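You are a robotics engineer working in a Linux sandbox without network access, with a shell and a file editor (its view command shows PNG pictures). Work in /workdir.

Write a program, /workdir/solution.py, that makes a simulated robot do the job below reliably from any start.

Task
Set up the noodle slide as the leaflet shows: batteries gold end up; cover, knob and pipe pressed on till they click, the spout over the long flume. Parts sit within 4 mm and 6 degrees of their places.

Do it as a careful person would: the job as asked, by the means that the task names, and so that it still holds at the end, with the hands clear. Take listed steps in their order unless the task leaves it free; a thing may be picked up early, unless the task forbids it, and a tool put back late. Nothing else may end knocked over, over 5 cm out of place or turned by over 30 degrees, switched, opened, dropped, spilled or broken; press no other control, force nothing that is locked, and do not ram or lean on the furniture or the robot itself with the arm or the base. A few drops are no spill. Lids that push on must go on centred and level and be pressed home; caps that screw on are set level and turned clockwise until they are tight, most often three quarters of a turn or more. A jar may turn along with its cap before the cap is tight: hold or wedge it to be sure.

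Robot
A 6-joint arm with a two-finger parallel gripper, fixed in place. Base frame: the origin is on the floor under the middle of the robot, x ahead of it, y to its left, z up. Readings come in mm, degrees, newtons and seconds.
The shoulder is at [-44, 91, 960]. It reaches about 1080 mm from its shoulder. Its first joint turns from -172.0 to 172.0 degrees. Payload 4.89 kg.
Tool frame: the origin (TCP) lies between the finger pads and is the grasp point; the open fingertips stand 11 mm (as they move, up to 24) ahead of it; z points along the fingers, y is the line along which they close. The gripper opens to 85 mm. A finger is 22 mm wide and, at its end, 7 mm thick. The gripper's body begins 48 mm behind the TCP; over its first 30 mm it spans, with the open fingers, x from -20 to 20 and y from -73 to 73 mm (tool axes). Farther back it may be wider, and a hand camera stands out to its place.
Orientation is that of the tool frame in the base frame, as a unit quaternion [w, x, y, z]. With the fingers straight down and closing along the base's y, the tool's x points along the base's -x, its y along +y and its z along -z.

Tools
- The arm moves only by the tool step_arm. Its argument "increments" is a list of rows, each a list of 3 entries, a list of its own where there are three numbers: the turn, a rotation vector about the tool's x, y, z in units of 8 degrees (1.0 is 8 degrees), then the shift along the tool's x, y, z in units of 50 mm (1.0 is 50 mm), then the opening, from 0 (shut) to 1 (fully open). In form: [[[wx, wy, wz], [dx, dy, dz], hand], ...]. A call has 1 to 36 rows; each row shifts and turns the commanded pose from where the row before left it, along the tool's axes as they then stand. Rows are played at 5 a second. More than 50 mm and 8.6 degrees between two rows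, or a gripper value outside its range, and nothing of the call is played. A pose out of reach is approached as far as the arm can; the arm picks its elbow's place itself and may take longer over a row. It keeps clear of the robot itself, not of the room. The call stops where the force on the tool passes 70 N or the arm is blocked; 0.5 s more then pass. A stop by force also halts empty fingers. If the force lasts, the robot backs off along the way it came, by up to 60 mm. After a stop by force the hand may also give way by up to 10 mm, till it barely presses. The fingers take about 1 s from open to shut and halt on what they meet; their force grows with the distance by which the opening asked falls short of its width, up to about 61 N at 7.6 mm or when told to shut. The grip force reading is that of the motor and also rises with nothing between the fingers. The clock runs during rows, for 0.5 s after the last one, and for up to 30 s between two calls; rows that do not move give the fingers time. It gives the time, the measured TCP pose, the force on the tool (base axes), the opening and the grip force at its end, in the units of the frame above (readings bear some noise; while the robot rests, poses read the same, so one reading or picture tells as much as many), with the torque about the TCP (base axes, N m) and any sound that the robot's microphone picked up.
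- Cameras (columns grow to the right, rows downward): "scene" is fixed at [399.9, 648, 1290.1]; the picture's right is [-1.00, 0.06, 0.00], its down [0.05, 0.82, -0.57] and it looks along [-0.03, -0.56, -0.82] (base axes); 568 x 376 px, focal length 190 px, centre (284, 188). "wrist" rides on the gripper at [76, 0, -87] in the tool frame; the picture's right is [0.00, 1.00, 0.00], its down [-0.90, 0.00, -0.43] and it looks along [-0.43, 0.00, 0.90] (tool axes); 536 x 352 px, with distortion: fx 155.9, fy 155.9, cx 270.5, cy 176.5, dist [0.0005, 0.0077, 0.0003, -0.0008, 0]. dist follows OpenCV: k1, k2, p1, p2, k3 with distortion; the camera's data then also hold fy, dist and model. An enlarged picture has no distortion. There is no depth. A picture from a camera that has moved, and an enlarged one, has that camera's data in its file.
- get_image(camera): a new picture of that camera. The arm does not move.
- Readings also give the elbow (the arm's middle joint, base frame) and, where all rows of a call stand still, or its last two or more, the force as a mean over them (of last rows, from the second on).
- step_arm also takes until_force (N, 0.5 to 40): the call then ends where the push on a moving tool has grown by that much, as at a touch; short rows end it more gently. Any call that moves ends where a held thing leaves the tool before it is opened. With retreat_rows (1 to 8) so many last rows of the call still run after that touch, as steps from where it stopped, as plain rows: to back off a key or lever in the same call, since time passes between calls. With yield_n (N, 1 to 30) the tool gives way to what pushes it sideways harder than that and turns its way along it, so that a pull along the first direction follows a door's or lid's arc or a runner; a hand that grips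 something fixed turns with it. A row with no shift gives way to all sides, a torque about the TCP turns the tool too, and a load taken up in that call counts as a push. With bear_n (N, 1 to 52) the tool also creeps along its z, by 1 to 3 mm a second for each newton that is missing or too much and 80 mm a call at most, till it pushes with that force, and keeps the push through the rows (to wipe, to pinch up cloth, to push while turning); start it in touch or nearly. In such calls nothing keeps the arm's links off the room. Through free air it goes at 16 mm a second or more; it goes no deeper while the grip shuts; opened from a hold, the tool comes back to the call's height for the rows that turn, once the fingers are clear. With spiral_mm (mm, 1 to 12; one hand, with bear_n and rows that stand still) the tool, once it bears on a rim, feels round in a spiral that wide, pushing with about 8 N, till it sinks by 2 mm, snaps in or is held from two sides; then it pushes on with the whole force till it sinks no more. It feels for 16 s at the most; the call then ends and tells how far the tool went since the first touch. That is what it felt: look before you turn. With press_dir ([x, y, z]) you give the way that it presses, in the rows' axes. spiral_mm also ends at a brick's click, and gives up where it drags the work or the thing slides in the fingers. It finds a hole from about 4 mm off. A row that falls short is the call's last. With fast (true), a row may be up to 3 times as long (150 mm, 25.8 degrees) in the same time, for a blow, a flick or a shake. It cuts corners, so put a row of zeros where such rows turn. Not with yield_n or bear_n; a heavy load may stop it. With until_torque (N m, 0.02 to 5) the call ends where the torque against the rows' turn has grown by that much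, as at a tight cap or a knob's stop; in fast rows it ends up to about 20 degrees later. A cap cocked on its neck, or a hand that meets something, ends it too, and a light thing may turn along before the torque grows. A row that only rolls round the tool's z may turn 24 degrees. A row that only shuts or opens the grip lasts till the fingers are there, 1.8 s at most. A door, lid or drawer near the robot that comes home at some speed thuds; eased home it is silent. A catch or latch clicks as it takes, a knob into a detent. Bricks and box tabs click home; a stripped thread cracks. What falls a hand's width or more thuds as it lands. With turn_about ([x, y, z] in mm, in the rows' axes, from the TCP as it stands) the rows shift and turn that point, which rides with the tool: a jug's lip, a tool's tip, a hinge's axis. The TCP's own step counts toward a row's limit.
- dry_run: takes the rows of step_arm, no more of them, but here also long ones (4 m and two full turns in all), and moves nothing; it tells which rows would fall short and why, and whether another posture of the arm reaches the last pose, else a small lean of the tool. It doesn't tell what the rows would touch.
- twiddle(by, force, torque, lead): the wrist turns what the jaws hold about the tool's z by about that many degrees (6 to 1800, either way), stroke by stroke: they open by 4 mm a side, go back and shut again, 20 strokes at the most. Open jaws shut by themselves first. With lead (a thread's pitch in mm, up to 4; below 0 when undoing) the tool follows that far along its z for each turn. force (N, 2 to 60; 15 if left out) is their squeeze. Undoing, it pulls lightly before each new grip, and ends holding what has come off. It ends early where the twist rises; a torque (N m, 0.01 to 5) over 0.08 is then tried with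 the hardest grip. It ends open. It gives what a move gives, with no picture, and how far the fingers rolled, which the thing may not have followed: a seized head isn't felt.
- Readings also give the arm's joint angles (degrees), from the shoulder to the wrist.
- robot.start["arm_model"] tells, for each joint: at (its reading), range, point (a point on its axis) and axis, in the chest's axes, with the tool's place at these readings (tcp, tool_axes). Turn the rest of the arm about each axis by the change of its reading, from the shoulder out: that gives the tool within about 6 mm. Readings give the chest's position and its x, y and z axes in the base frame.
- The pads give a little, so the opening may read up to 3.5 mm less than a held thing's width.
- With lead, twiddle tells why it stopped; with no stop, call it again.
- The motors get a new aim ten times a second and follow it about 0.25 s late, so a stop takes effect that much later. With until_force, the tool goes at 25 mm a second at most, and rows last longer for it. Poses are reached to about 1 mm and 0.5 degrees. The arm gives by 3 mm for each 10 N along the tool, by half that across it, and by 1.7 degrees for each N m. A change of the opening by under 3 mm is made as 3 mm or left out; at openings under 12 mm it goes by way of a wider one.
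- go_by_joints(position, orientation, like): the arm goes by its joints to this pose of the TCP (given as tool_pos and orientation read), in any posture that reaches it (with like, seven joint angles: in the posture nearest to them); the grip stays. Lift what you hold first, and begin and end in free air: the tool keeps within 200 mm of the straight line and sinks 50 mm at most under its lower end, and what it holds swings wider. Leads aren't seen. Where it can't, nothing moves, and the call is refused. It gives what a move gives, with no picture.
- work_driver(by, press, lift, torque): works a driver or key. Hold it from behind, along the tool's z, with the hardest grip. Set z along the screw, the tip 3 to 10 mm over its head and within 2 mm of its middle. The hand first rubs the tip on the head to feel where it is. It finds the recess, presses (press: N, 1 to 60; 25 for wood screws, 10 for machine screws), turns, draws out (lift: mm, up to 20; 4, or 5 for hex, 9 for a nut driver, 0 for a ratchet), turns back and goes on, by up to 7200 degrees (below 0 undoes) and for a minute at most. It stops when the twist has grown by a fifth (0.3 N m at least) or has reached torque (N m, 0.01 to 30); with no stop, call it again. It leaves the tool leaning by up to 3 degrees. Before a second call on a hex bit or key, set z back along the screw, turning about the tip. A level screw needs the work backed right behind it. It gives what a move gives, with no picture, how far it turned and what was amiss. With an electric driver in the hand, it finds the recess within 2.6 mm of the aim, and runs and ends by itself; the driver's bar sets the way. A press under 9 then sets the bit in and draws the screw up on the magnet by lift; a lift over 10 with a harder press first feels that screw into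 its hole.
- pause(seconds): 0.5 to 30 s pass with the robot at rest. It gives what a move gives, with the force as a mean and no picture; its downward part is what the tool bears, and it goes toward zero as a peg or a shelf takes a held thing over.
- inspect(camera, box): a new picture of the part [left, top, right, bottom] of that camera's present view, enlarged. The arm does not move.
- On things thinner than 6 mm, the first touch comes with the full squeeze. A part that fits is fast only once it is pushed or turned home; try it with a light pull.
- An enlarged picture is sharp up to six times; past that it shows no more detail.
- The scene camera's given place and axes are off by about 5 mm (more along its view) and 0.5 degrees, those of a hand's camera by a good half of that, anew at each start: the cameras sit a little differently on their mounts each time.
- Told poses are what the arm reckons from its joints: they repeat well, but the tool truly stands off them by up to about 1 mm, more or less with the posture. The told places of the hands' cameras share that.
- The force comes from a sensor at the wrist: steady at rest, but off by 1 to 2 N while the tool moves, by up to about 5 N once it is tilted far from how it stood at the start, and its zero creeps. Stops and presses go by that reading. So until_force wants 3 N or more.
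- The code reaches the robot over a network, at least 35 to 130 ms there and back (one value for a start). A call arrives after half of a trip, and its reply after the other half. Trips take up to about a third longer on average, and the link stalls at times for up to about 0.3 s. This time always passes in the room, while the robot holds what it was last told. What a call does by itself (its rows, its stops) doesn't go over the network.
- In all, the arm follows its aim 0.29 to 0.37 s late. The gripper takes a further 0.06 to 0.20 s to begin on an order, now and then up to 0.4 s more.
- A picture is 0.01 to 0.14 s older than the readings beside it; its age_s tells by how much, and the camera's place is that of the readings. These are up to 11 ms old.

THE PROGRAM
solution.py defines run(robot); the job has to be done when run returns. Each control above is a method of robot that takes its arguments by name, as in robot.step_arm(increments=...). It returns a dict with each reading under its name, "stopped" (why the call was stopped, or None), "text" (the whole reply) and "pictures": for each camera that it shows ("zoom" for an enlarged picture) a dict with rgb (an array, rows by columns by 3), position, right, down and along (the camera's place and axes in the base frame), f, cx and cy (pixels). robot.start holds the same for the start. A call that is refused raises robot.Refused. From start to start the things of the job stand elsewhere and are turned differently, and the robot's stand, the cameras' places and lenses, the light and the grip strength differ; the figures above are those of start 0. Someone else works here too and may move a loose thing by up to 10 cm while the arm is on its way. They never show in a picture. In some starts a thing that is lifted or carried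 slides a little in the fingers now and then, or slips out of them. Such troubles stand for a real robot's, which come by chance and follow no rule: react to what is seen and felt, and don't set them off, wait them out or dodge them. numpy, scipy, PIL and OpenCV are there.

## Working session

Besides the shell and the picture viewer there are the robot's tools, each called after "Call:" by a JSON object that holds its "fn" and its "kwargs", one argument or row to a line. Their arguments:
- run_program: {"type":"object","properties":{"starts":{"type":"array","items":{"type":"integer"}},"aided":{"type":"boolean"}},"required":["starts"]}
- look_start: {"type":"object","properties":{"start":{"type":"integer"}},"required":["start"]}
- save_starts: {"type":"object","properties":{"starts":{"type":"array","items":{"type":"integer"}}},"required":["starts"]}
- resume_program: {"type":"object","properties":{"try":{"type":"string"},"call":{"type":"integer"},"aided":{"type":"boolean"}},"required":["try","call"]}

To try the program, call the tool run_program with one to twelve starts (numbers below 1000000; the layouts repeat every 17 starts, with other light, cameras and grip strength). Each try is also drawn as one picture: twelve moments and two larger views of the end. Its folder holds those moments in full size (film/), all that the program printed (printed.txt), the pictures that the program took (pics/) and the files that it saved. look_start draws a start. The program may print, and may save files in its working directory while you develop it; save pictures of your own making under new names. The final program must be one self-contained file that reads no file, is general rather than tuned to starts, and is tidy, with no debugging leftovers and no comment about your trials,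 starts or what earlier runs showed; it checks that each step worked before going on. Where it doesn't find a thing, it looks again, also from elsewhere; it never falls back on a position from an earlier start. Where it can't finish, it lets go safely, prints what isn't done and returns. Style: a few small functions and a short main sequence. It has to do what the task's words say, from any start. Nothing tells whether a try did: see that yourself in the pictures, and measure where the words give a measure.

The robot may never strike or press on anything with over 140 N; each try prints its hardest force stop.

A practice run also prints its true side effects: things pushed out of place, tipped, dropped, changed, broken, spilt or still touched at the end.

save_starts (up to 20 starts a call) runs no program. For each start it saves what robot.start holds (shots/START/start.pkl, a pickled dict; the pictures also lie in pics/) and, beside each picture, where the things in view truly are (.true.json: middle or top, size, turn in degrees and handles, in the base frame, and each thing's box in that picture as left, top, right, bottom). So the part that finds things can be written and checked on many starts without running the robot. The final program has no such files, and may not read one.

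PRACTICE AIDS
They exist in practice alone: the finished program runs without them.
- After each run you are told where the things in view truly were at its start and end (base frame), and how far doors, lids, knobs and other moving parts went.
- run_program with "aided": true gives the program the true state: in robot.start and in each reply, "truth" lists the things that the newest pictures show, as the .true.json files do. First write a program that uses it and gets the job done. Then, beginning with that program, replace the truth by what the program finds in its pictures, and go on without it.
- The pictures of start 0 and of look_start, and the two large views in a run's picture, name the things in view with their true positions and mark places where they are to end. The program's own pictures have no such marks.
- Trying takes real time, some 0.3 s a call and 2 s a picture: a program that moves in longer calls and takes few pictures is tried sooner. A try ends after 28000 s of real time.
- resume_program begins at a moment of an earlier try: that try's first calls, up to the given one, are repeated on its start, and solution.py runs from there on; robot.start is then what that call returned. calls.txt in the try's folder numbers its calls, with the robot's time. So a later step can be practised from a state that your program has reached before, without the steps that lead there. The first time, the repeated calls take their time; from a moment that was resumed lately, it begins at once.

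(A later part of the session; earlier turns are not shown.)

View /workdir/m1.png

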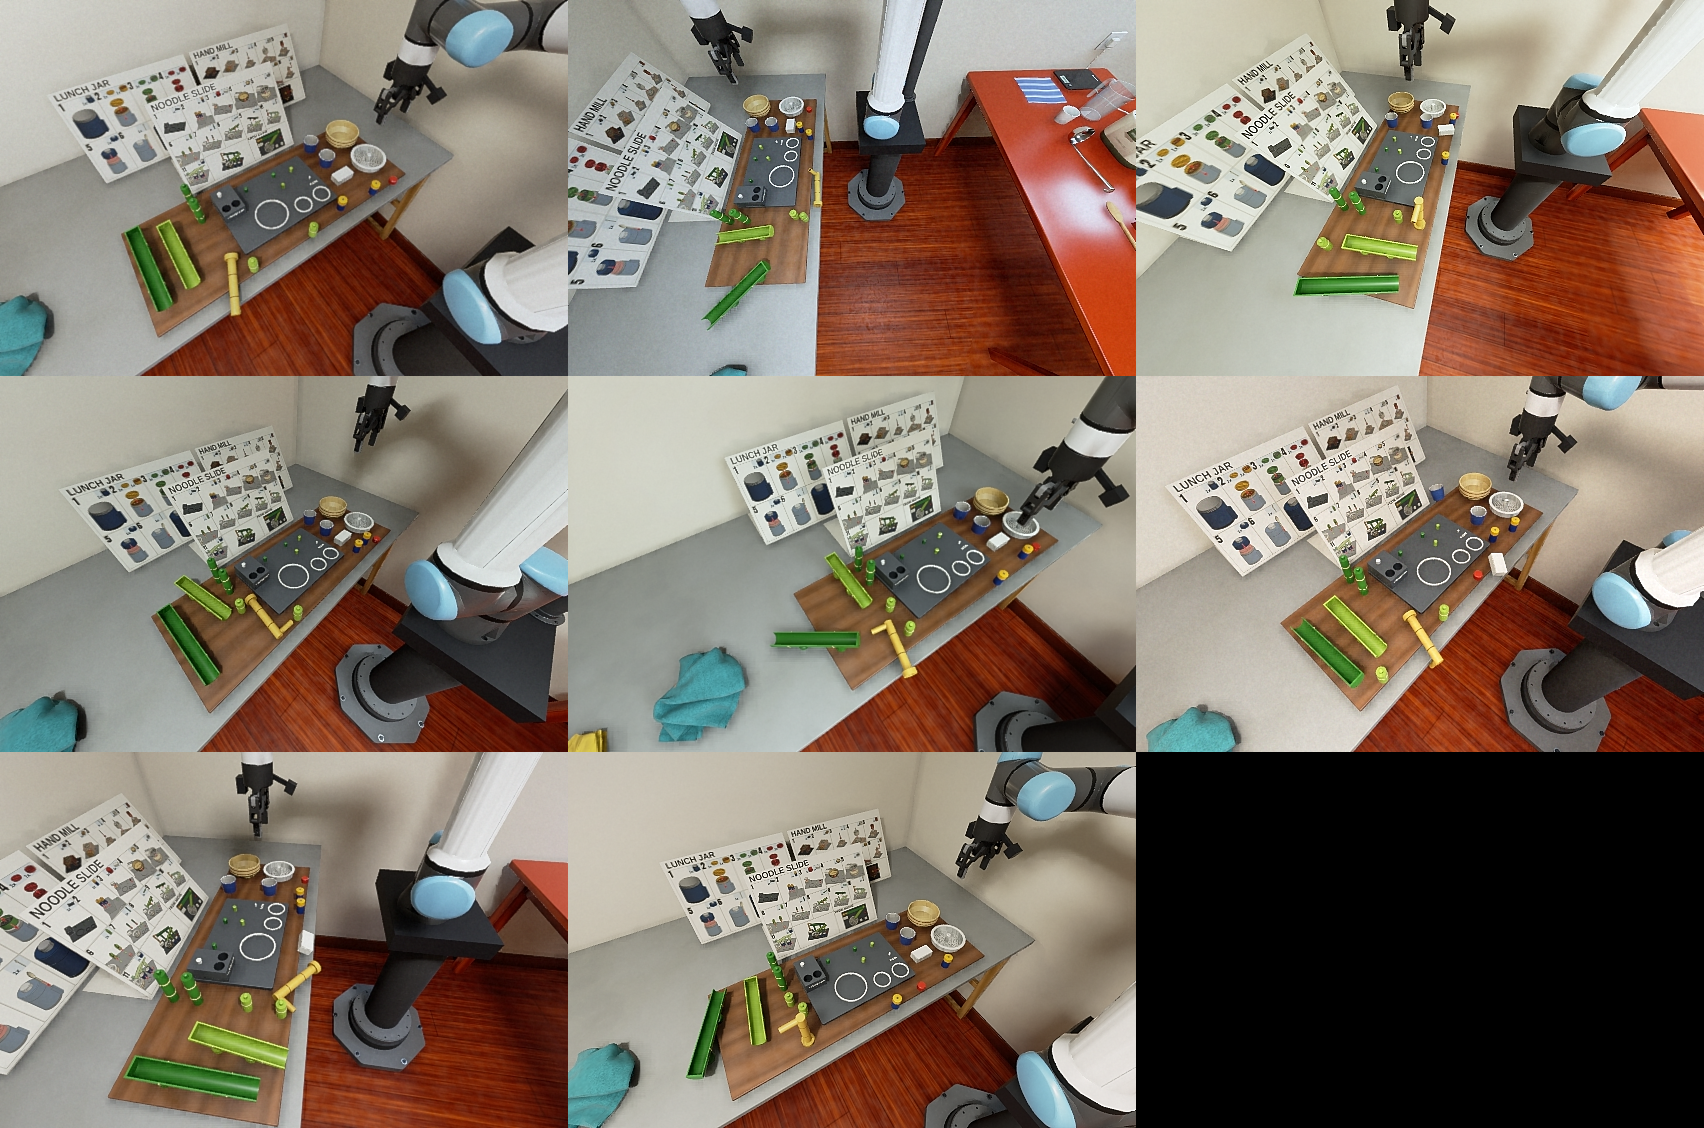

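```bash
mkdir -p /workdir/dev; cd /workdir; cat > dev/motion0.py <<'EOF'
import numpy as np, cv2, pickle
from scipy.spatial.transform import Rotation as Rot

def quat_R(q):
    return Rot.from_quat([q[1], q[2], q[3], q[0]]).as_matrix()
def Rz(d): return Rot.from_euler('z', d, degrees=True).as_matrix()
def Ry(d): return Rot.from_euler('y', d, degrees=True).as_matrix()
def Rx(d): return Rot.from_euler('x', d, degrees=True).as_matrix()
DOWN = np.diag([-1., 1., -1.])

class Arm:
    def __init__(s, robot):
        s.r = robot; s.hand = robot.start['gripper_width']/85.; s.hand=min(1,s.hand); s.take(robot.start)
    def take(s, rep):
        s.rep = rep
        s.p = np.array(rep['tool_pos'], float); s.R = quat_R(rep['orientation'])
        return rep
    def rows(s, p0, R0, p1, R1, step=45., ang=8.):
        rv = Rot.from_matrix(R0.T @ R1).as_rotvec(degrees=True)
        n = max(1, int(np.ceil(max(np.linalg.norm(p1-p0)/step, np.linalg.norm(rv)/ang))))
        out = []; R = R0
        for i in range(n):
            out.append([list(rv/n/8), list(R.T @ (p1-p0)/n/50), s.hand])
            R = R @ Rot.from_rotvec(rv/n, degrees=True).as_matrix()
        return out
    def move(s, p, R=None, step=45., **kw):
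        p = np.array(p, float); R = s.R if R is None else R
        rows = s.rows(s.p, s.R, p, R, step)
        for i in range(0, len(rows), 36):
            s.take(s.r.step_arm(increments=rows[i:i+36], **kw))
        return s.rep
    def grip(s, w):
        s.hand = w/85.
        return s.take(s.r.step_arm(increments=[[[0,0,0],[0,0,0],s.hand]]))
EOF
cat dev/motion0.py > solution.py; cat >> solution.py <<'EOF'

def run(robot):
    a = Arm(robot)
    T = robot.start['truth']
    T = T['things'] if isinstance(T, dict) else T
    b = [t for t in T if 'base' in t['name']][0]['centre']
    print(T[0])
    tgt = np.array([b[0]-60, b[1], 1020.]); R = Ry(-45) @ DOWN
    rep = a.move(tgt, R)
    print(rep['text']); print(list(rep.keys()), list(rep['pictures']))
    print(a.p - tgt, Rot.from_matrix(a.R.T@R).as_rotvec(degrees=True))
    rep = robot.get_image(camera='wrist'); print(rep['text'])
    rep = robot.inspect(camera='wrist', box=[134, 20, 402, 196]); print(rep['text'])
    print({k:(v if k!='rgb' else v.shape) for k,v in rep['pictures']['zoom'].items()})
    rep = robot.inspect(camera='wrist', box=[200, 60, 300, 160]); print(rep['text'])
    print({k:(v if k!='rgb' else v.shape) for k,v in rep['pictures']['zoom'].items()})
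    rep = robot.inspect(camera='wrist', box=[0, 0, 536, 352]); print(rep['text'])
    print({k:(v if k!='rgb' else v.shape) for k,v in rep['pictures']['zoom'].items()})
    rep = robot.inspect(camera='scene', box=[200, 60, 300, 110]); print(rep['text'])
    print({k:(v if k!='rgb' else v.shape) for k,v in rep['pictures']['zoom'].items()})
EOF
```

```text
(no output)
```

Call:
{"fn": "run_program", "kwargs": {
  "starts": [4],
  "aided": true
}}

```text
start 4: the program ran to its end; ended at 4 s after 6 calls; force stops 0; side effects: none; picture: runs/003_start4/film.png
truly, at the start (base frame, mm): noodle slide base middle [585.0, 300.0, 776.0], turned -90.0 degrees; pump battery middle [441.0, 124.0, 767.0], turned 160.0 degrees; dipping cup middle [699.0, 44.0, 765.0], turned 75.0 degrees; tall pillar middle [713.0, 522.0, 800.0], turned -90.0 degrees; short pillar middle [551.0, 522.0, 771.0], turned -61.0 degrees; pump battery middle [484.0, 90.0, 767.0], turned -88.0 degrees; dipping cup middle [604.0, 55.0, 765.0], turned -29.0 degrees; tall pillar middle [651.0, 522.0, 800.0], turned -90.0 degrees; short pillar middle [428.0, 516.0, 771.0], turned 87.0 degrees; noodle basin middle [677.0, -65.0, 766.0], turned -90.0 degrees; noodle strainer middle [540.0, -68.0, 760.0], turned -90.0 degrees; short flume middle [655.0, 597.0, 770.0], turned 12.0 degrees; long flume middle [542.0, 726.0, 772.0], turned 166.0 degrees; battery cover middle [533.0, 60.0, 755.0], turned -90.0 degrees; flow knob middle [470.0, 46.0, 751.0], turned -165.0 degrees; spout pipe middle [418.0, 337.0, 751.0], turned -2.0 degrees
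truly, at the end (base frame, mm): noodle slide base middle [585.0, 300.0, 776.0], turned -90.0 degrees; pump battery middle [441.0, 124.0, 767.0], turned 160.0 degrees; dipping cup middle [699.0, 44.0, 765.0], turned 75.0 degrees; tall pillar middle [713.0, 522.0, 800.0], turned -90.0 degrees; short pillar middle [551.0, 522.0, 771.0], turned -61.0 degrees; pump battery middle [484.0, 90.0, 767.0], turned -88.0 degrees; dipping cup middle [604.0, 55.0, 765.0], turned -29.0 degrees; tall pillar middle [651.0, 522.0, 800.0], turned -90.0 degrees; short pillar middle [428.0, 516.0, 771.0], turned 87.0 degrees; noodle basin middle [677.0, -65.0, 766.0], turned -90.0 degrees; noodle strainer middle [540.0, -68.0, 760.0], turned -90.0 degrees; short flume middle [655.0, 597.0, 770.0], turned 12.0 degrees; long flume middle [542.0, 726.0, 772.0], turned 166.0 degrees; battery cover middle [533.0, 60.0, 755.0], turned -90.0 degrees; spout pipe middle [418.0, 337.0, 751.0], turned -2.0 degrees; pastry board middle [585.0, 300.0, 736.0], turned -90.0 degrees
{'name': 'noodle slide base', 'centre': [585.0, 300.0, 776.0], 'size': [340.0, 220.0, 68.0], 'yaw': -90.0, 'tilt': 0, 'foot_top_z': [742.0, 810.0]}
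t: 3.3
tool_pos: [525.3, 299.4, 1020.2]
orientation: [0.384, 0.001, 0.924, 0.0]
force: [1.8, -1.7, -0.6]
torque: [0.15, 0.04, 0.15]
gripper_width: 85.2
grip_force: 0.0
joint angles: [26.9, 3.9, 0.0, 127.5, 173.2, 108.8, 19.9]
elbow: [82.7, 18.9, 1384.0]
joints allow a turn about the tool's z of: [150.0, -190.0]
chest position: [-0.1, 0.1, 959.9]
chest axes: [[1.0, 0.0, 0.0], [0.0, 1.0, 0.0], [0.0, 0.0, 1.0]]
['stopped', 'text', 't', 'tool_pos', 'orientation', 'force', 'torque', 'gripper_width', 'grip_force', 'joint angles', 'elbow', "joints allow a turn about the tool's z of", 'chest position', 'chest axes', 'truth', 'pictures'] []
[ 0.3 -0.6  0.2] [-0.0438253   0.13401811 -0.10580363]
taken
2.01 times; it has an f, cx and cy of its own
{'position': array([ 410.5,  299.6, 1028.4]), 'right': array([0.0026, 1.    , 0.0019]), 'down': array([ 0.3337, -0.0027,  0.9427]), 'along': array([ 0.9427, -0.0018, -0.3337]), 'f': 312.9, 'cx': 272.3, 'cy': 311.8, 'age_s': 0.034, 'rgb': (351, 536, 3)}
3.52 times; it has an f, cx and cy of its own
{'position': array([ 410.5,  299.6, 1028.4]), 'right': array([0.0027, 1.    , 0.0019]), 'down': array([ 0.3337, -0.0027,  0.9427]), 'along': array([ 0.9427, -0.0018, -0.3337]), 'f': 548.0, 'cx': 339.8, 'cy': 408.7, 'age_s': 0.017, 'rgb': (351, 536, 3)}
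1.01 times; it has an f, cx and cy of its own
{'position': array([ 410.5,  299.6, 1028.4]), 'right': array([0.0027, 1.    , 0.0019]), 'down': array([ 0.3337, -0.0027,  0.9427]), 'along': array([ 0.9427, -0.0018, -0.3337]), 'f': 157.5, 'cx': 268.5, 'cy': 175.8, 'age_s': 0.034, 'rgb': (351, 536, 3)}
5.68 times; it has an f, cx and cy of its own
{'position': array([ 221.4,  498.9, 1450. ]), 'right': array([-0.6054, -0.7959,  0.    ]), 'down': array([-0.6845,  0.5207, -0.5102]), 'along': array([ 0.4061, -0.3089, -0.86  ]), 'f': 1445.4, 'cx': 477.1, 'cy': 773.0, 'age_s': 0.045, 'rgb': (376, 568, 3)}
```

```bash
cd /workdir; ls -R runs/003_start4 | head -50; cat runs/003_start4/calls.txt; cat runs/003_start4/pics/*zoom*.json | head -c 1500
```

```text
runs/003_start4:
calls.txt
film
film.png
pics
printed.txt
solution.py

runs/003_start4/film:
00_0s.png
01_0s.png
02_0s.png
03_0s.png
04_0s.png
05_0s.png
06_4s.png
07_4s.png
08_4s.png
09_4s.png
10_4s.png
11_4s.png

runs/003_start4/pics:
000_scene.json
000_scene.png
000_wrist.json
000_wrist.png
002_wrist.json
002_wrist.png
003_zoom.json
003_zoom.png
004_zoom.json
004_zoom.png
005_zoom.json
005_zoom.png
006_zoom.json
006_zoom.png
1 3.3 s step_arm
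2 3.3 s get_image
3 3.4 s inspect
4 3.4 s inspect
5 3.5 s inspect
6 3.5 s inspect
{"position": [410.5, 299.6, 1028.4], "right": [0.0026, 1.0, 0.0019], "down": [0.3337, -0.0027, 0.9427], "along": [0.9427, -0.0018, -0.3337], "f": 312.9, "cx": 272.3, "cy": 311.8, "age_s": 0.034}{"position": [410.5, 299.6, 1028.4], "right": [0.0027, 1.0, 0.0019], "down": [0.3337, -0.0027, 0.9427], "along": [0.9427, -0.0018, -0.3337], "f": 548.0, "cx": 339.8, "cy": 408.7, "age_s": 0.017}{"position": [410.5, 299.6, 1028.4], "right": [0.0027, 1.0, 0.0019], "down": [0.3337, -0.0027, 0.9427], "along": [0.9427, -0.0018, -0.3337], "f": 157.5, "cx": 268.5, "cy": 175.8, "age_s": 0.034}{"position": [221.4, 498.9, 1450.0], "right": [-0.6054, -0.7959, 0.0], "down": [-0.6845, 0.5207, -0.5102], "along": [0.4061, -0.3089, -0.86], "f": 1445.4, "cx": 477.1, "cy": 773.0, "age_s": 0.045}
```

View /workdir/runs/003_start4/pics/002_wrist.png

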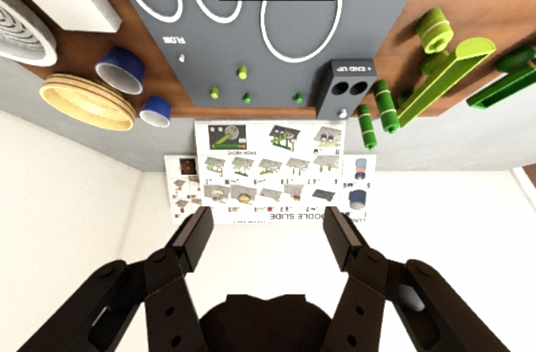

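```bash
cd /workdir; cat dev/motion0.py > solution.py; cat >> solution.py <<'EOF'

def mosaic(robot, box, name, zoom=4):
    w, h = 536/zoom, 352/zoom
    nx = int(np.ceil((box[2]-box[0])/w)); ny = int(np.ceil((box[3]-box[1])/h))
    rows=[]
    for j in range(ny):
        row=[]
        for i in range(nx):
            b=[box[0]+i*w, box[1]+j*h, box[0]+(i+1)*w, box[1]+(j+1)*h]
            z=robot.inspect(camera='wrist', box=b)['pictures']['zoom']
            row.append(cv2.resize(z['rgb'],(536,352)))
        rows.append(np.hstack(row))
    cv2.imwrite(name, np.vstack(rows)[::-1,::-1,::-1])

def run(robot):
    a = Arm(robot)
    T = robot.start['truth']
    b = [t for t in T if 'base' in t['name']][0]['centre']
    tgt = np.array([b[0]+90, b[1], 1030.]); R = Ry(-50) @ DOWN
    rep = a.move(tgt, R)
    rep = robot.get_image(camera='wrist')
    tgt = np.array([b[0]+120, b[1], 1080.]); R = Ry(-60) @ DOWN
    rep = a.move(tgt, R)
    rep = robot.get_image(camera='wrist')
    mosaic(robot,[134,0,402,176],'leaf.png',6)
EOF
```

```text
(no output)
```

Call:
{"fn": "run_program", "kwargs": {
  "starts": [4],
  "aided": true
}}

```text
start 4: the program ran to its end; ended at 4 s after 13 calls; force stops 0; side effects: none; picture: runs/004_start4/film.png
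truly, at the start (base frame, mm): noodle slide base middle [585.0, 300.0, 776.0], turned -90.0 degrees; pump battery middle [441.0, 124.0, 767.0], turned 160.0 degrees; dipping cup middle [699.0, 44.0, 765.0], turned 75.0 degrees; tall pillar middle [713.0, 522.0, 800.0], turned -90.0 degrees; short pillar middle [551.0, 522.0, 771.0], turned -61.0 degrees; pump battery middle [484.0, 90.0, 767.0], turned -88.0 degrees; dipping cup middle [604.0, 55.0, 765.0], turned -29.0 degrees; tall pillar middle [651.0, 522.0, 800.0], turned -90.0 degrees; short pillar middle [428.0, 516.0, 771.0], turned 87.0 degrees; noodle basin middle [677.0, -65.0, 766.0], turned -90.0 degrees; noodle strainer middle [540.0, -68.0, 760.0], turned -90.0 degrees; short flume middle [655.0, 597.0, 770.0], turned 12.0 degrees; long flume middle [542.0, 726.0, 772.0], turned 166.0 degrees; battery cover middle [533.0, 60.0, 755.0], turned -90.0 degrees; flow knob middle [470.0, 46.0, 751.0], turned -165.0 degrees; spout pipe middle [418.0, 337.0, 751.0], turned -2.0 degrees
truly, at the end (base frame, mm): noodle slide base middle [585.0, 300.0, 776.0], turned -90.0 degrees; pump battery middle [441.0, 124.0, 767.0], turned 160.0 degrees; tall pillar middle [713.0, 522.0, 800.0], turned -90.0 degrees; short pillar middle [551.0, 522.0, 771.0], turned -61.0 degrees; pump battery middle [484.0, 90.0, 767.0], turned -88.0 degrees; tall pillar middle [651.0, 522.0, 800.0], turned -90.0 degrees; short pillar middle [428.0, 516.0, 771.0], turned 87.0 degrees; noodle basin middle [677.0, -65.0, 766.0], turned -90.0 degrees; noodle strainer middle [540.0, -68.0, 760.0], turned -90.0 degrees; short flume middle [655.0, 597.0, 770.0], turned 12.0 degrees; long flume middle [542.0, 726.0, 772.0], turned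 166.0 degrees; battery cover middle [533.0, 60.0, 755.0], turned -90.0 degrees; flow knob middle [470.0, 46.0, 751.0], turned -165.0 degrees; spout pipe middle [418.0, 337.0, 751.0], turned -2.0 degrees; noodle slide leaflet middle [865.0, 300.0, 863.0], turned -90.0 degrees; pastry board middle [585.0, 300.0, 736.0], turned -90.0 degrees
```

```bash
cd /workdir; ls runs/004_start4
```

```text
calls.txt
film
film.png
leaf.png
pics
printed.txt
solution.py
```

View /workdir/runs/004_start4/leaf.png

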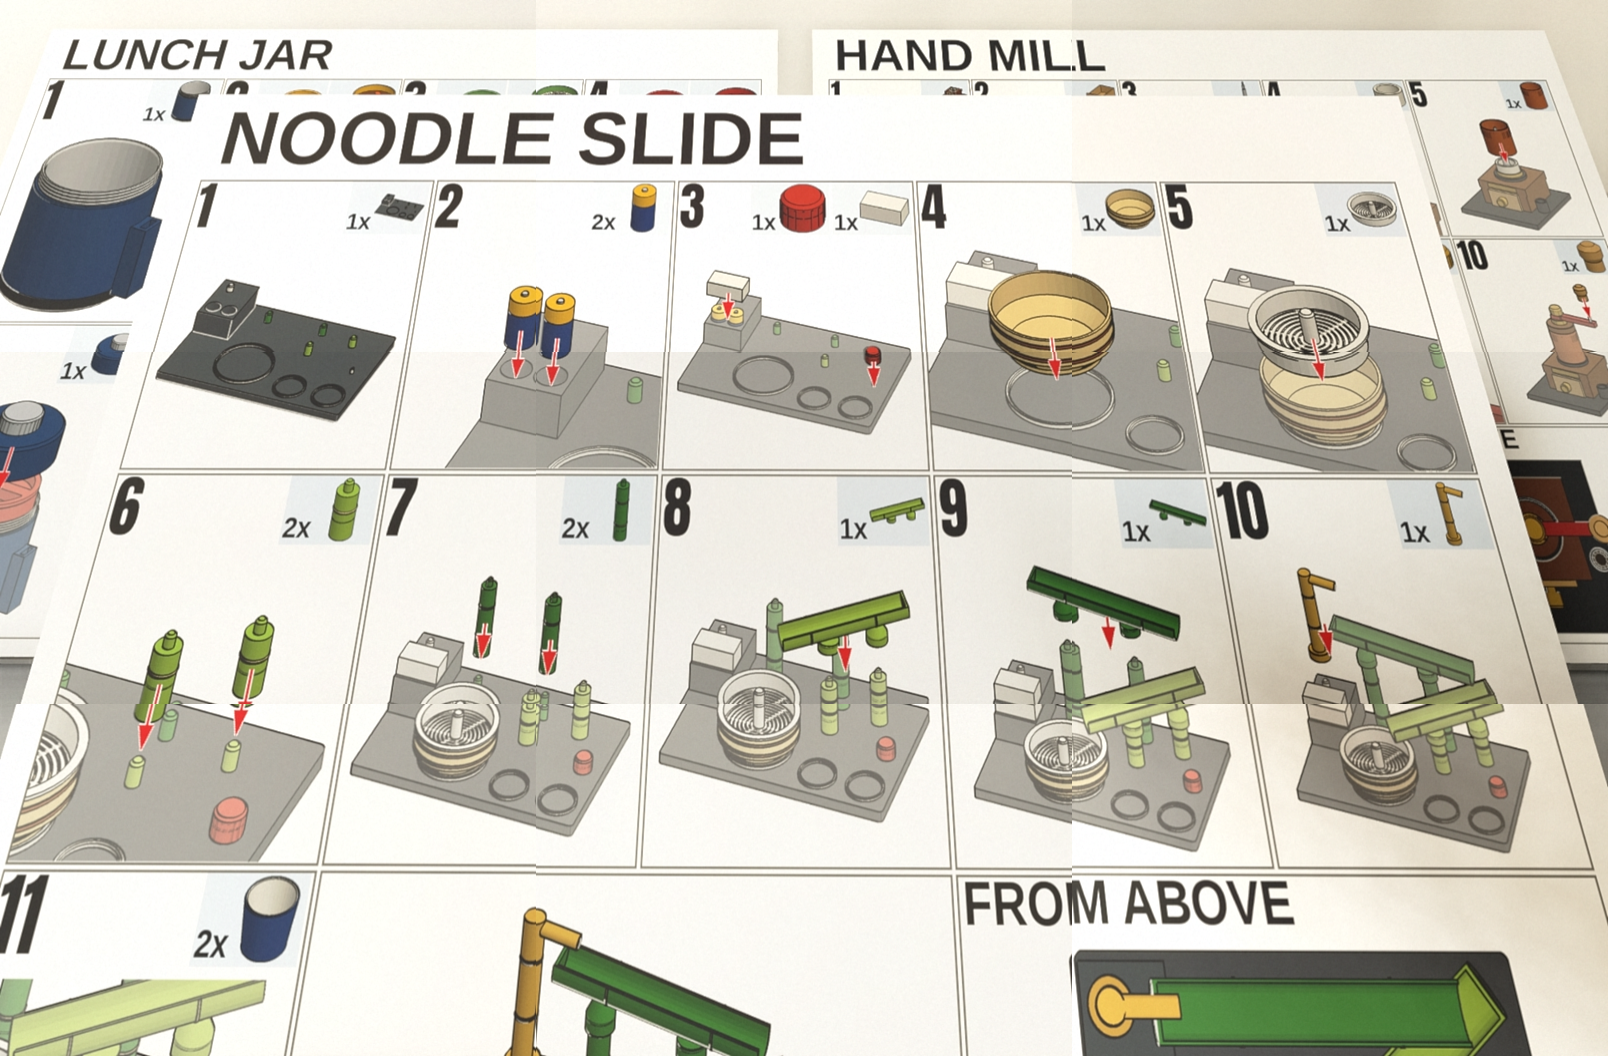

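```bash
cd /workdir; cat >> dev/motion0.py <<'EOF'

def proj(c, P):
    d = np.asarray(P, float) - c['position']
    z = d @ c['along']
    return np.stack([c['cx'] + c['f']*(d @ c['right'])/z, c['cy'] + c['f']*(d @ c['down'])/z], -1), z
def wrist_cam(a):
    R=a.R
    return dict(position=a.p+R@np.array([76,0,-87.]), right=R@np.array([0,1,0.]), down=R@np.array([-.9028,0,-.4302]), along=R@np.array([-.4302,0,.9028]), f=155.9,cx=270.5,cy=176.5)
def zoom_at(a, P, half):
    c=wrist_cam(a); uv,z=proj(c,P); h=max(half*c['f']/z,352/12); w=h*536/352
    u=np.clip(uv[0],w,536-w); v=np.clip(uv[1],h,352-h)
    return a.r.inspect(camera='wrist', box=[u-w,v-h,u+w,v+h])['pictures']['zoom']
def look(a, P, dist, elev, az, off=20):
    """camera at dist from P, seen at elevation elev from azimuth az (0: from the robot's side)"""
    d = Rz(az)@np.array([np.cos(np.radians(elev)),0,-np.sin(np.radians(elev))])
    cam = np.asarray(P,float)-d*dist
    R = Rz(az)@Ry(-(90-elev-25.5+off))@DOWN
    a.move(cam-R@np.array([76,0,-87.]), R)
EOF
cat dev/motion0.py > solution.py; cat >> solution.py <<'EOF'

def run(robot):
    a = Arm(robot)
    T = robot.start['truth']
    b = np.array([t for t in T if 'base' in t['name']][0]['centre'])
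    a.move([b[0]+60, b[1], 1000.], Ry(-50)@DOWN)
    ims=[zoom_at(a,[b[0]+215,b[1]+dy,790],45)['rgb'][::-1,::-1] for dy in (140,20,-110)]
    cv2.imwrite('leafb.png',np.hstack(ims)[:,:,::-1])
    a.move([b[0], b[1], 1000.], DOWN)
    ims=[]
    for dy,dx in ((120,50),(0,50),(-110,50),(120,-50),(0,-50),(-110,-50)):
        P=b+[dx,dy,-10]
        look(a,P,260,70,0)
        ims.append(zoom_at(a,P,70)['rgb'][::-1,::-1])
    cv2.imwrite('base.png',np.vstack([np.hstack(ims[:3]),np.hstack(ims[3:])])[:,:,::-1])
    ims=[]
    for n in ('pump battery','battery cover','flow knob','noodle basin','noodle strainer','dipping cup','short pillar','tall pillar','short flume','long flume','spout pipe'):
        t=[t for t in T if t['name']==n][0]
        P=np.array(t['centre'])
        az=0 if 'flume' not in n else 70
        a.move([a.p[0],a.p[1],max(a.p[2],980)])
        look(a,P,280,50,az,off=15)
        ims.append(zoom_at(a,P,max(t['size'])*(0.6 if max(t['size'])<160 else .4))['rgb'][::-1,::-1])
    ims.append(ims[-1]*0)
    ims=[cv2.resize(i,(536,352)) for i in ims]
    cv2.imwrite('parts.png',np.vstack([np.hstack(ims[i:i+3]) for i in (0,3,6,9)])[:,:,::-1])
EOF
```

```text
(no output)
```

Call:
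{"fn": "run_program", "kwargs": {
  "starts": [16],
  "aided": true
}}

```text
start 16: the program ran to its end; ended at 47 s after 50 calls; force stops 0; side effects: none; picture: runs/005_start16/film.png
truly, at the start (base frame, mm): noodle slide base middle [631.0, 256.0, 776.0], turned -90.0 degrees; pump battery middle [470.0, 206.0, 767.0], turned -15.0 degrees; dipping cup middle [752.0, 19.0, 765.0], turned -90.0 degrees; tall pillar middle [757.0, 479.0, 800.0], turned -90.0 degrees; short pillar middle [633.0, 478.0, 771.0], turned -90.0 degrees; pump battery middle [508.0, -30.0, 767.0], turned -90.0 degrees; dipping cup middle [662.0, 18.0, 765.0], turned -90.0 degrees; tall pillar middle [695.0, 478.0, 800.0], turned -90.0 degrees; short pillar middle [584.0, 456.0, 771.0], turned 137.0 degrees; noodle basin middle [725.0, -108.0, 766.0], turned -90.0 degrees; noodle strainer middle [588.0, -112.0, 760.0], turned -90.0 degrees; short flume middle [650.0, 575.0, 770.0], turned 170.0 degrees; long flume middle [654.0, 700.0, 769.0], turned -25.0 degrees; battery cover middle [580.0, 16.0, 755.0], turned -90.0 degrees; flow knob middle [481.0, 98.0, 751.0], turned 118.0 degrees; spout pipe middle [504.0, 495.0, 817.0], turned 90.0 degrees
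truly, at the end (base frame, mm): noodle slide base middle [631.0, 256.0, 776.0], turned -90.0 degrees; pump battery middle [470.0, 206.0, 767.0], turned -15.0 degrees; dipping cup middle [752.0, 19.0, 765.0], turned -90.0 degrees; tall pillar middle [757.0, 479.0, 800.0], turned -90.0 degrees; short pillar middle [633.0, 478.0, 771.0], turned -90.0 degrees; pump battery middle [508.0, -30.0, 767.0], turned -90.0 degrees; dipping cup middle [662.0, 18.0, 765.0], turned -90.0 degrees; tall pillar middle [695.0, 478.0, 800.0], turned -90.0 degrees; short pillar middle [584.0, 456.0, 771.0], turned 137.0 degrees; noodle basin middle [725.0, -108.0, 766.0], turned -90.0 degrees; noodle strainer middle [588.0, -112.0, 760.0], turned -90.0 degrees; short flume middle [650.0, 575.0, 770.0], turned 170.0 degrees; long flume middle [654.0, 700.0, 769.0], turned -25.0 degrees; battery cover middle [580.0, 16.0, 755.0], turned -90.0 degrees; flow knob middle [481.0, 98.0, 751.0], turned 118.0 degrees; spout pipe middle [504.0, 495.0, 817.0], turned 90.0 degrees
```

View /workdir/runs/005_start16/leafb.png

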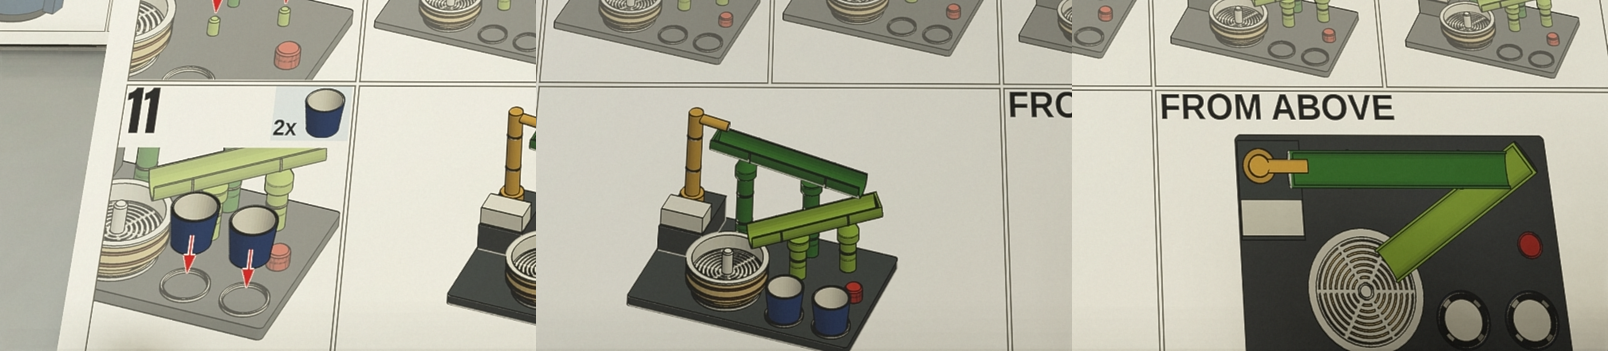

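View /workdir/runs/005_start16/base.png

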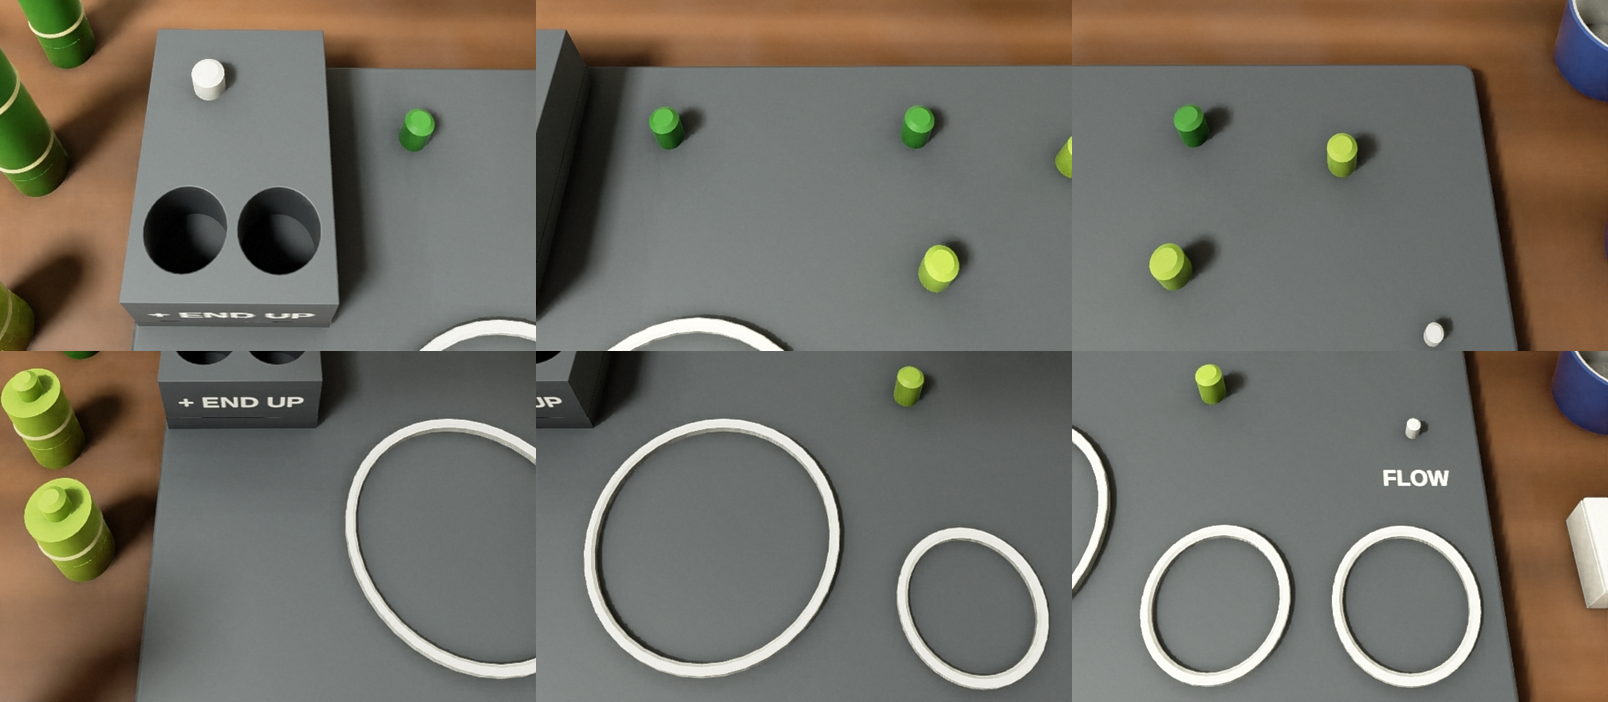

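View /workdir/runs/005_start16/parts.png

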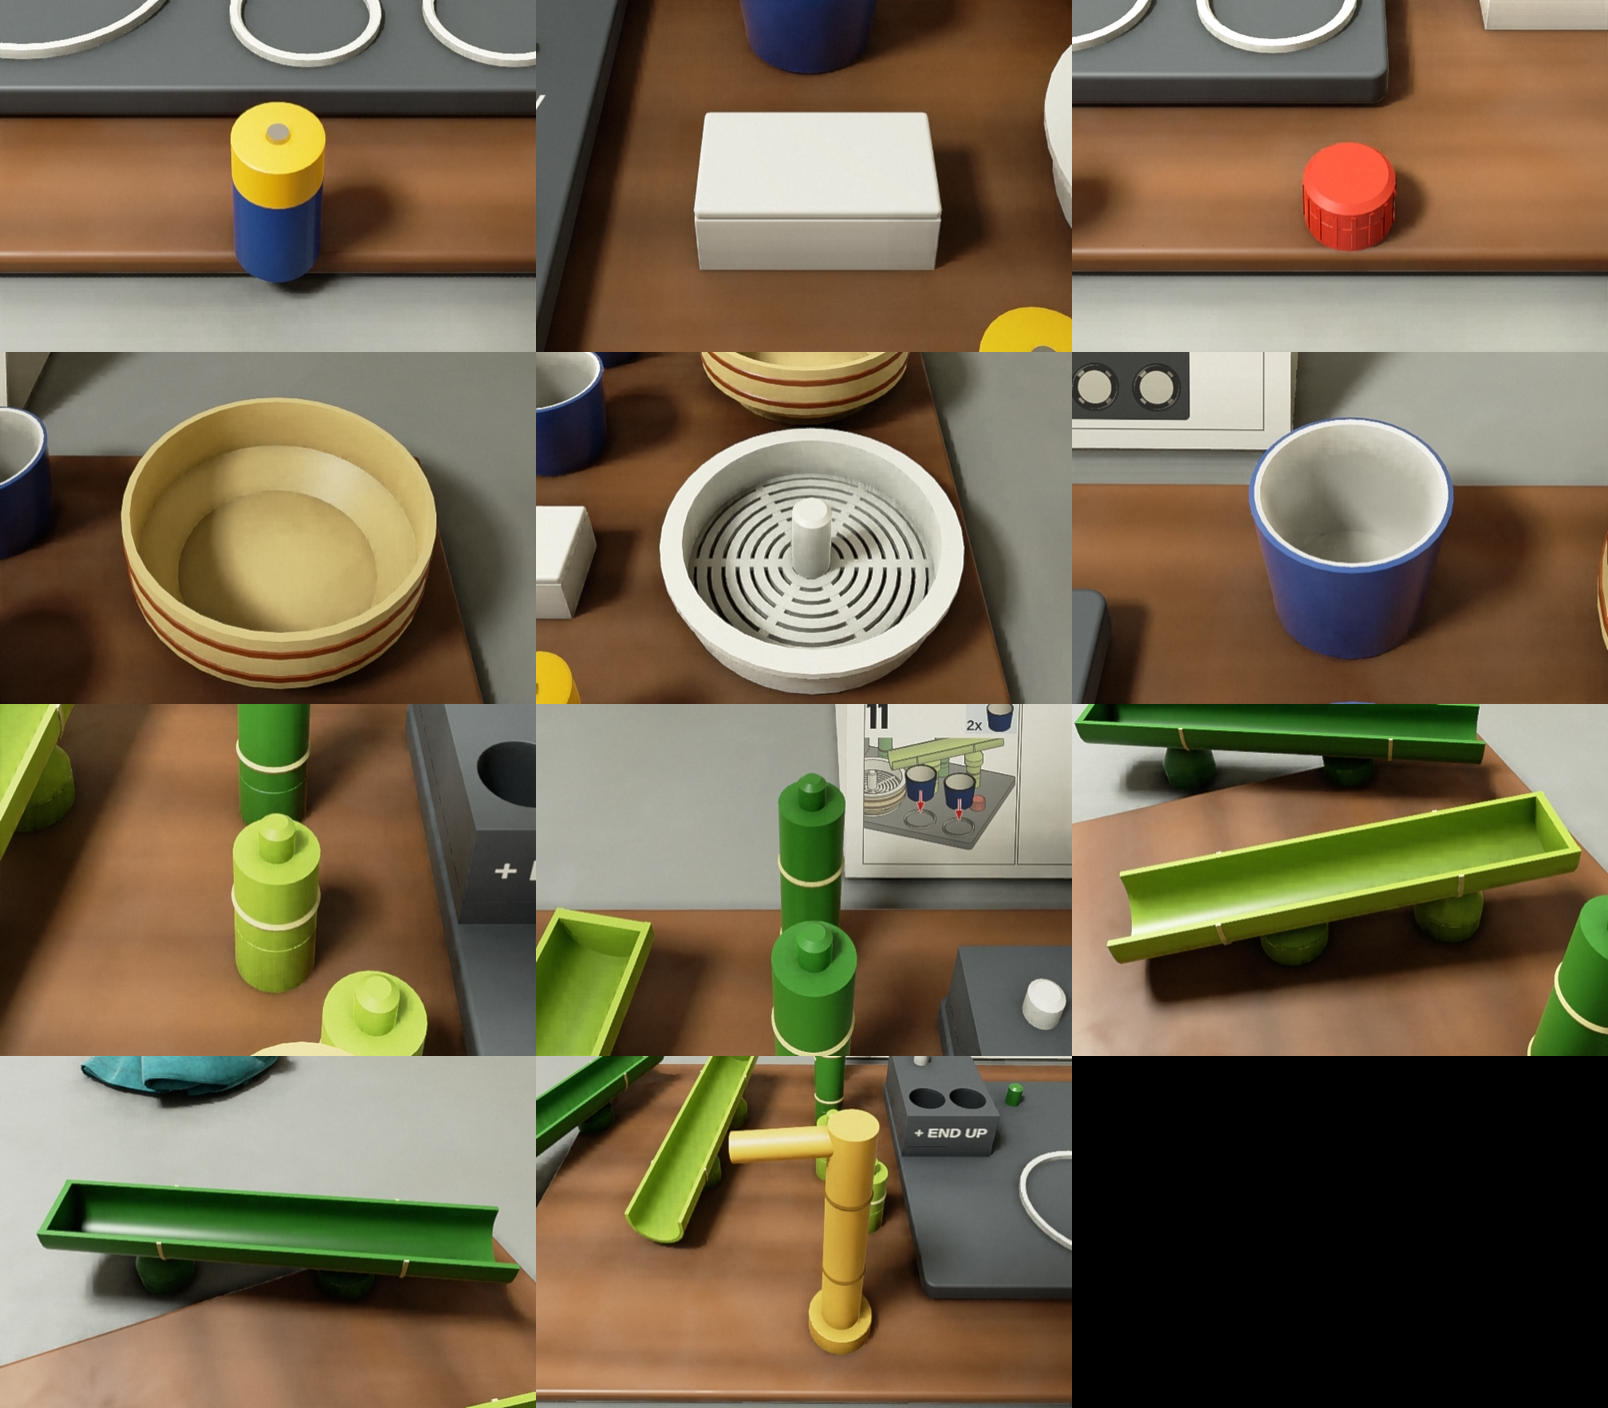

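View /workdir/runs/005_start16/film.png

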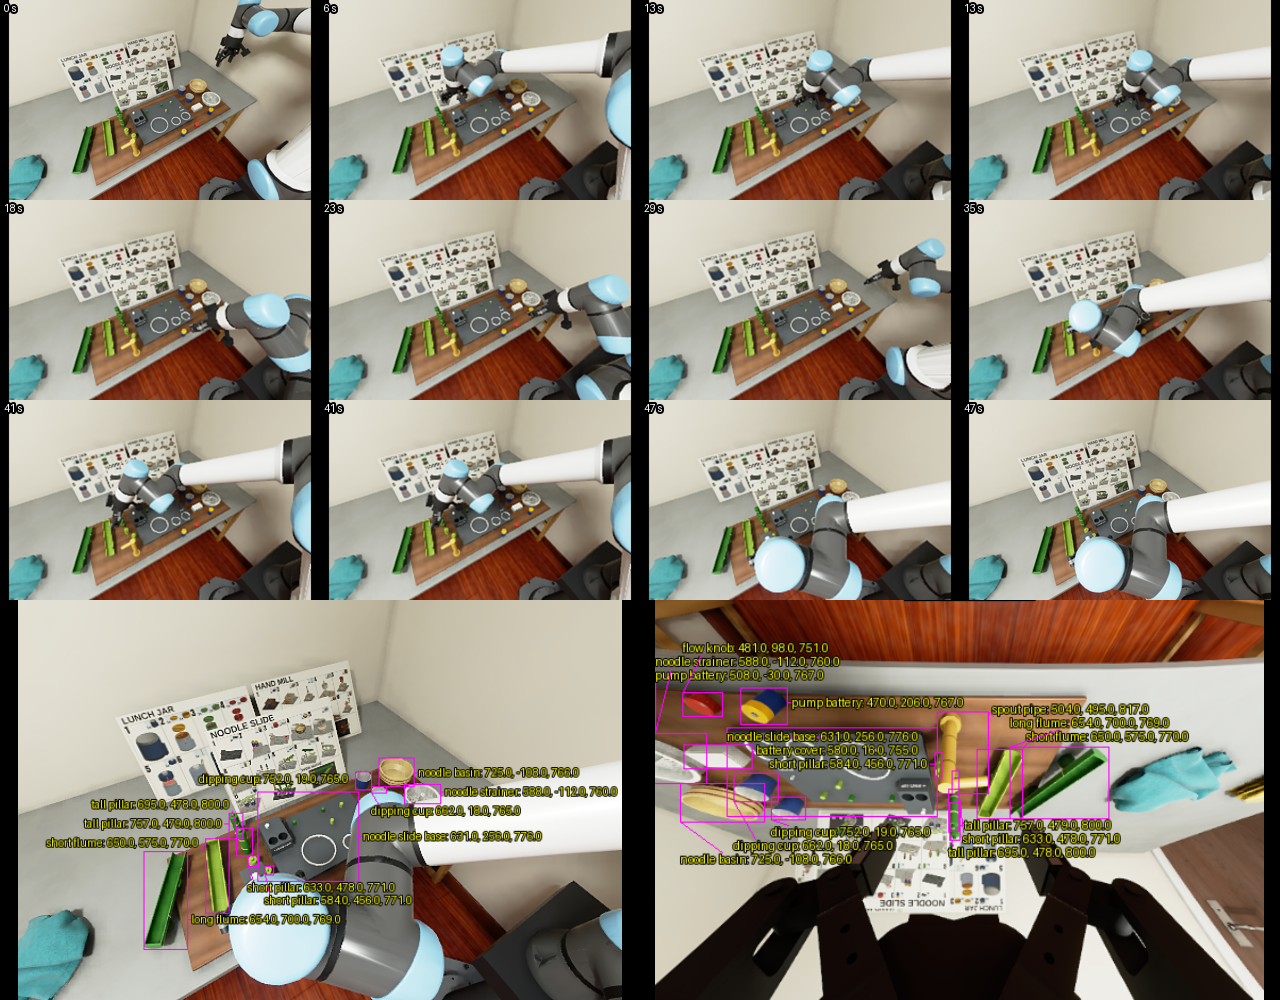

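```bash
cd /workdir
cat dev/motion0.py > solution.py; cat >> solution.py <<'EOF'

def run(robot):
    a = Arm(robot)
    T = robot.start['truth']
    b = np.array([t for t in T if 'base' in t['name']][0]['centre'])
    D=[]
    def shot(tag,P,half):
        p0=a.p.copy(); a.take(robot.pause(seconds=0.5))
        if len(D)<4: print('settle',a.p-p0)
        z=zoom_at(a,P,half); z['tag']=tag; z['p']=a.p; z['R']=a.R; D.append(z)
    a.move([a.p[0],a.p[1],1080], DOWN)
    for az,el in ((0,65),(60,65),(120,70),(0,88),(-60,65),(-120,70),(0,45),(30,50)):
        P=b+[0,0,-10]
        look(a,P,380,el,az,off=10)
        shot('base',P,150)
    for dx,dy in ((50,125),(60,-70),(-45,30),(-50,-100)):
        for az,el in ((-50,60),(50,60),(0,85)):
            P=b+[dx,dy,-5]
            look(a,P,290,el,az,off=10)
            shot('base',P,70)
    for n,azs in (('pump battery',(0,60,-60)),('battery cover',(0,50,-60)),('flow knob',(0,60,-60)),('noodle basin',(-20,40,80)),('noodle strainer',(0,60,-50)),('dipping cup',(0,-60,-20)),('short pillar',(0,60,-70)),('tall pillar',(-70,60,20)),('short flume',(-80,0,70)),('long flume',(-90,0,60)),('spout pipe',(0,-60,50))):
        t=[t for t in T if t['name']==n][0]
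        P=np.array(t['centre'])
        for k,(az,el) in enumerate(zip(azs,(35,55,80))):
            a.move([a.p[0],a.p[1],1020])
            p0,R0=a.p,a.R
            d = Rz(az)@np.array([np.cos(np.radians(el)),0,-np.sin(np.radians(el))])
            dist=330 if el<50 else 290
            cam = P-d*dist
            R = Rz(az)@Ry(-(90-el-25.5+ (25 if el<50 else 10)))@DOWN
            p=cam-R@np.array([76,0,-87.])
            a.move([p[0],p[1],1020],R); a.move(p,R)
            shot(n,P,max(t['size'])*(0.65 if max(t['size'])<160 else .5))
    a.move([a.p[0],a.p[1],1050]); 
    sc=robot.start['pictures']['scene']
    G=[]
    for yaw,w in ((0,85),(0,26),(0,0),(90,26),(45,26)):
        P=sc['position']+np.array([330,-180,-260.])
        R=Rz(yaw-28)@Ry(-0)@DOWN
        a.move(P,R); a.grip(w); a.take(robot.pause(seconds=0.5))
        uv,z=proj(sc,a.p+[0,0,70]); h=130*sc['f']/z
        z=robot.inspect(camera='scene',box=[uv[0]-h*1.5,uv[1]-h,uv[0]+h*1.5,uv[1]+h])['pictures']['zoom']
        z['tag']='gripper';z['p']=a.p;z['R']=a.R;z['w']=a.rep['gripper_width'];D.append(z)
        z=robot.inspect(camera='wrist',box=[134,120,402,296])['pictures']['zoom']
        z['tag']='fingers';z['p']=a.p;z['R']=a.R;z['w']=a.rep['gripper_width'];D.append(z)
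    pickle.dump((T,D),open('data.pkl','wb'))
EOF
```

```text
(no output)
```

Call:
{"fn": "run_program", "kwargs": {
  "starts": [16],
  "aided": true
}}

```text
start 16: the program ran to its end; ended at 297 s after 252 calls; force stops 0; side effects: none; picture: runs/006_start16/film.png
truly, at the start (base frame, mm): noodle slide base middle [631.0, 256.0, 776.0], turned -90.0 degrees; pump battery middle [470.0, 206.0, 767.0], turned -15.0 degrees; dipping cup middle [752.0, 19.0, 765.0], turned -90.0 degrees; tall pillar middle [757.0, 479.0, 800.0], turned -90.0 degrees; short pillar middle [633.0, 478.0, 771.0], turned -90.0 degrees; pump battery middle [508.0, -30.0, 767.0], turned -90.0 degrees; dipping cup middle [662.0, 18.0, 765.0], turned -90.0 degrees; tall pillar middle [695.0, 478.0, 800.0], turned -90.0 degrees; short pillar middle [584.0, 456.0, 771.0], turned 137.0 degrees; noodle basin middle [725.0, -108.0, 766.0], turned -90.0 degrees; noodle strainer middle [588.0, -112.0, 760.0], turned -90.0 degrees; short flume middle [650.0, 575.0, 770.0], turned 170.0 degrees; long flume middle [654.0, 700.0, 769.0], turned -25.0 degrees; battery cover middle [580.0, 16.0, 755.0], turned -90.0 degrees; flow knob middle [481.0, 98.0, 751.0], turned 118.0 degrees; spout pipe middle [504.0, 495.0, 817.0], turned 90.0 degrees
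truly, at the end (base frame, mm): noodle slide base middle [631.0, 256.0, 776.0], turned -90.0 degrees; pump battery middle [470.0, 206.0, 767.0], turned -15.0 degrees; dipping cup middle [752.0, 19.0, 765.0], turned -90.0 degrees; tall pillar middle [757.0, 479.0, 800.0], turned -90.0 degrees; short pillar middle [633.0, 478.0, 771.0], turned -90.0 degrees; pump battery middle [508.0, -30.0, 767.0], turned -90.0 degrees; dipping cup middle [662.0, 18.0, 765.0], turned -90.0 degrees; tall pillar middle [695.0, 478.0, 800.0], turned -90.0 degrees; short pillar middle [584.0, 456.0, 771.0], turned 137.0 degrees; noodle basin middle [725.0, -108.0, 766.0], turned -90.0 degrees; noodle strainer middle [588.0, -112.0, 760.0], turned -90.0 degrees; short flume middle [650.0, 575.0, 770.0], turned 170.0 degrees; long flume middle [654.0, 700.0, 769.0], turned -25.0 degrees; battery cover middle [580.0, 16.0, 755.0], turned -90.0 degrees; flow knob middle [481.0, 98.0, 751.0], turned 118.0 degrees; spout pipe middle [504.0, 495.0, 817.0], turned 90.0 degrees
settle [ 0.  -0.5  0. ]
settle [-0.1  0.1  0. ]
settle [0.1 0.  0. ]
settle [-0.1 -0.1  0. ]
```

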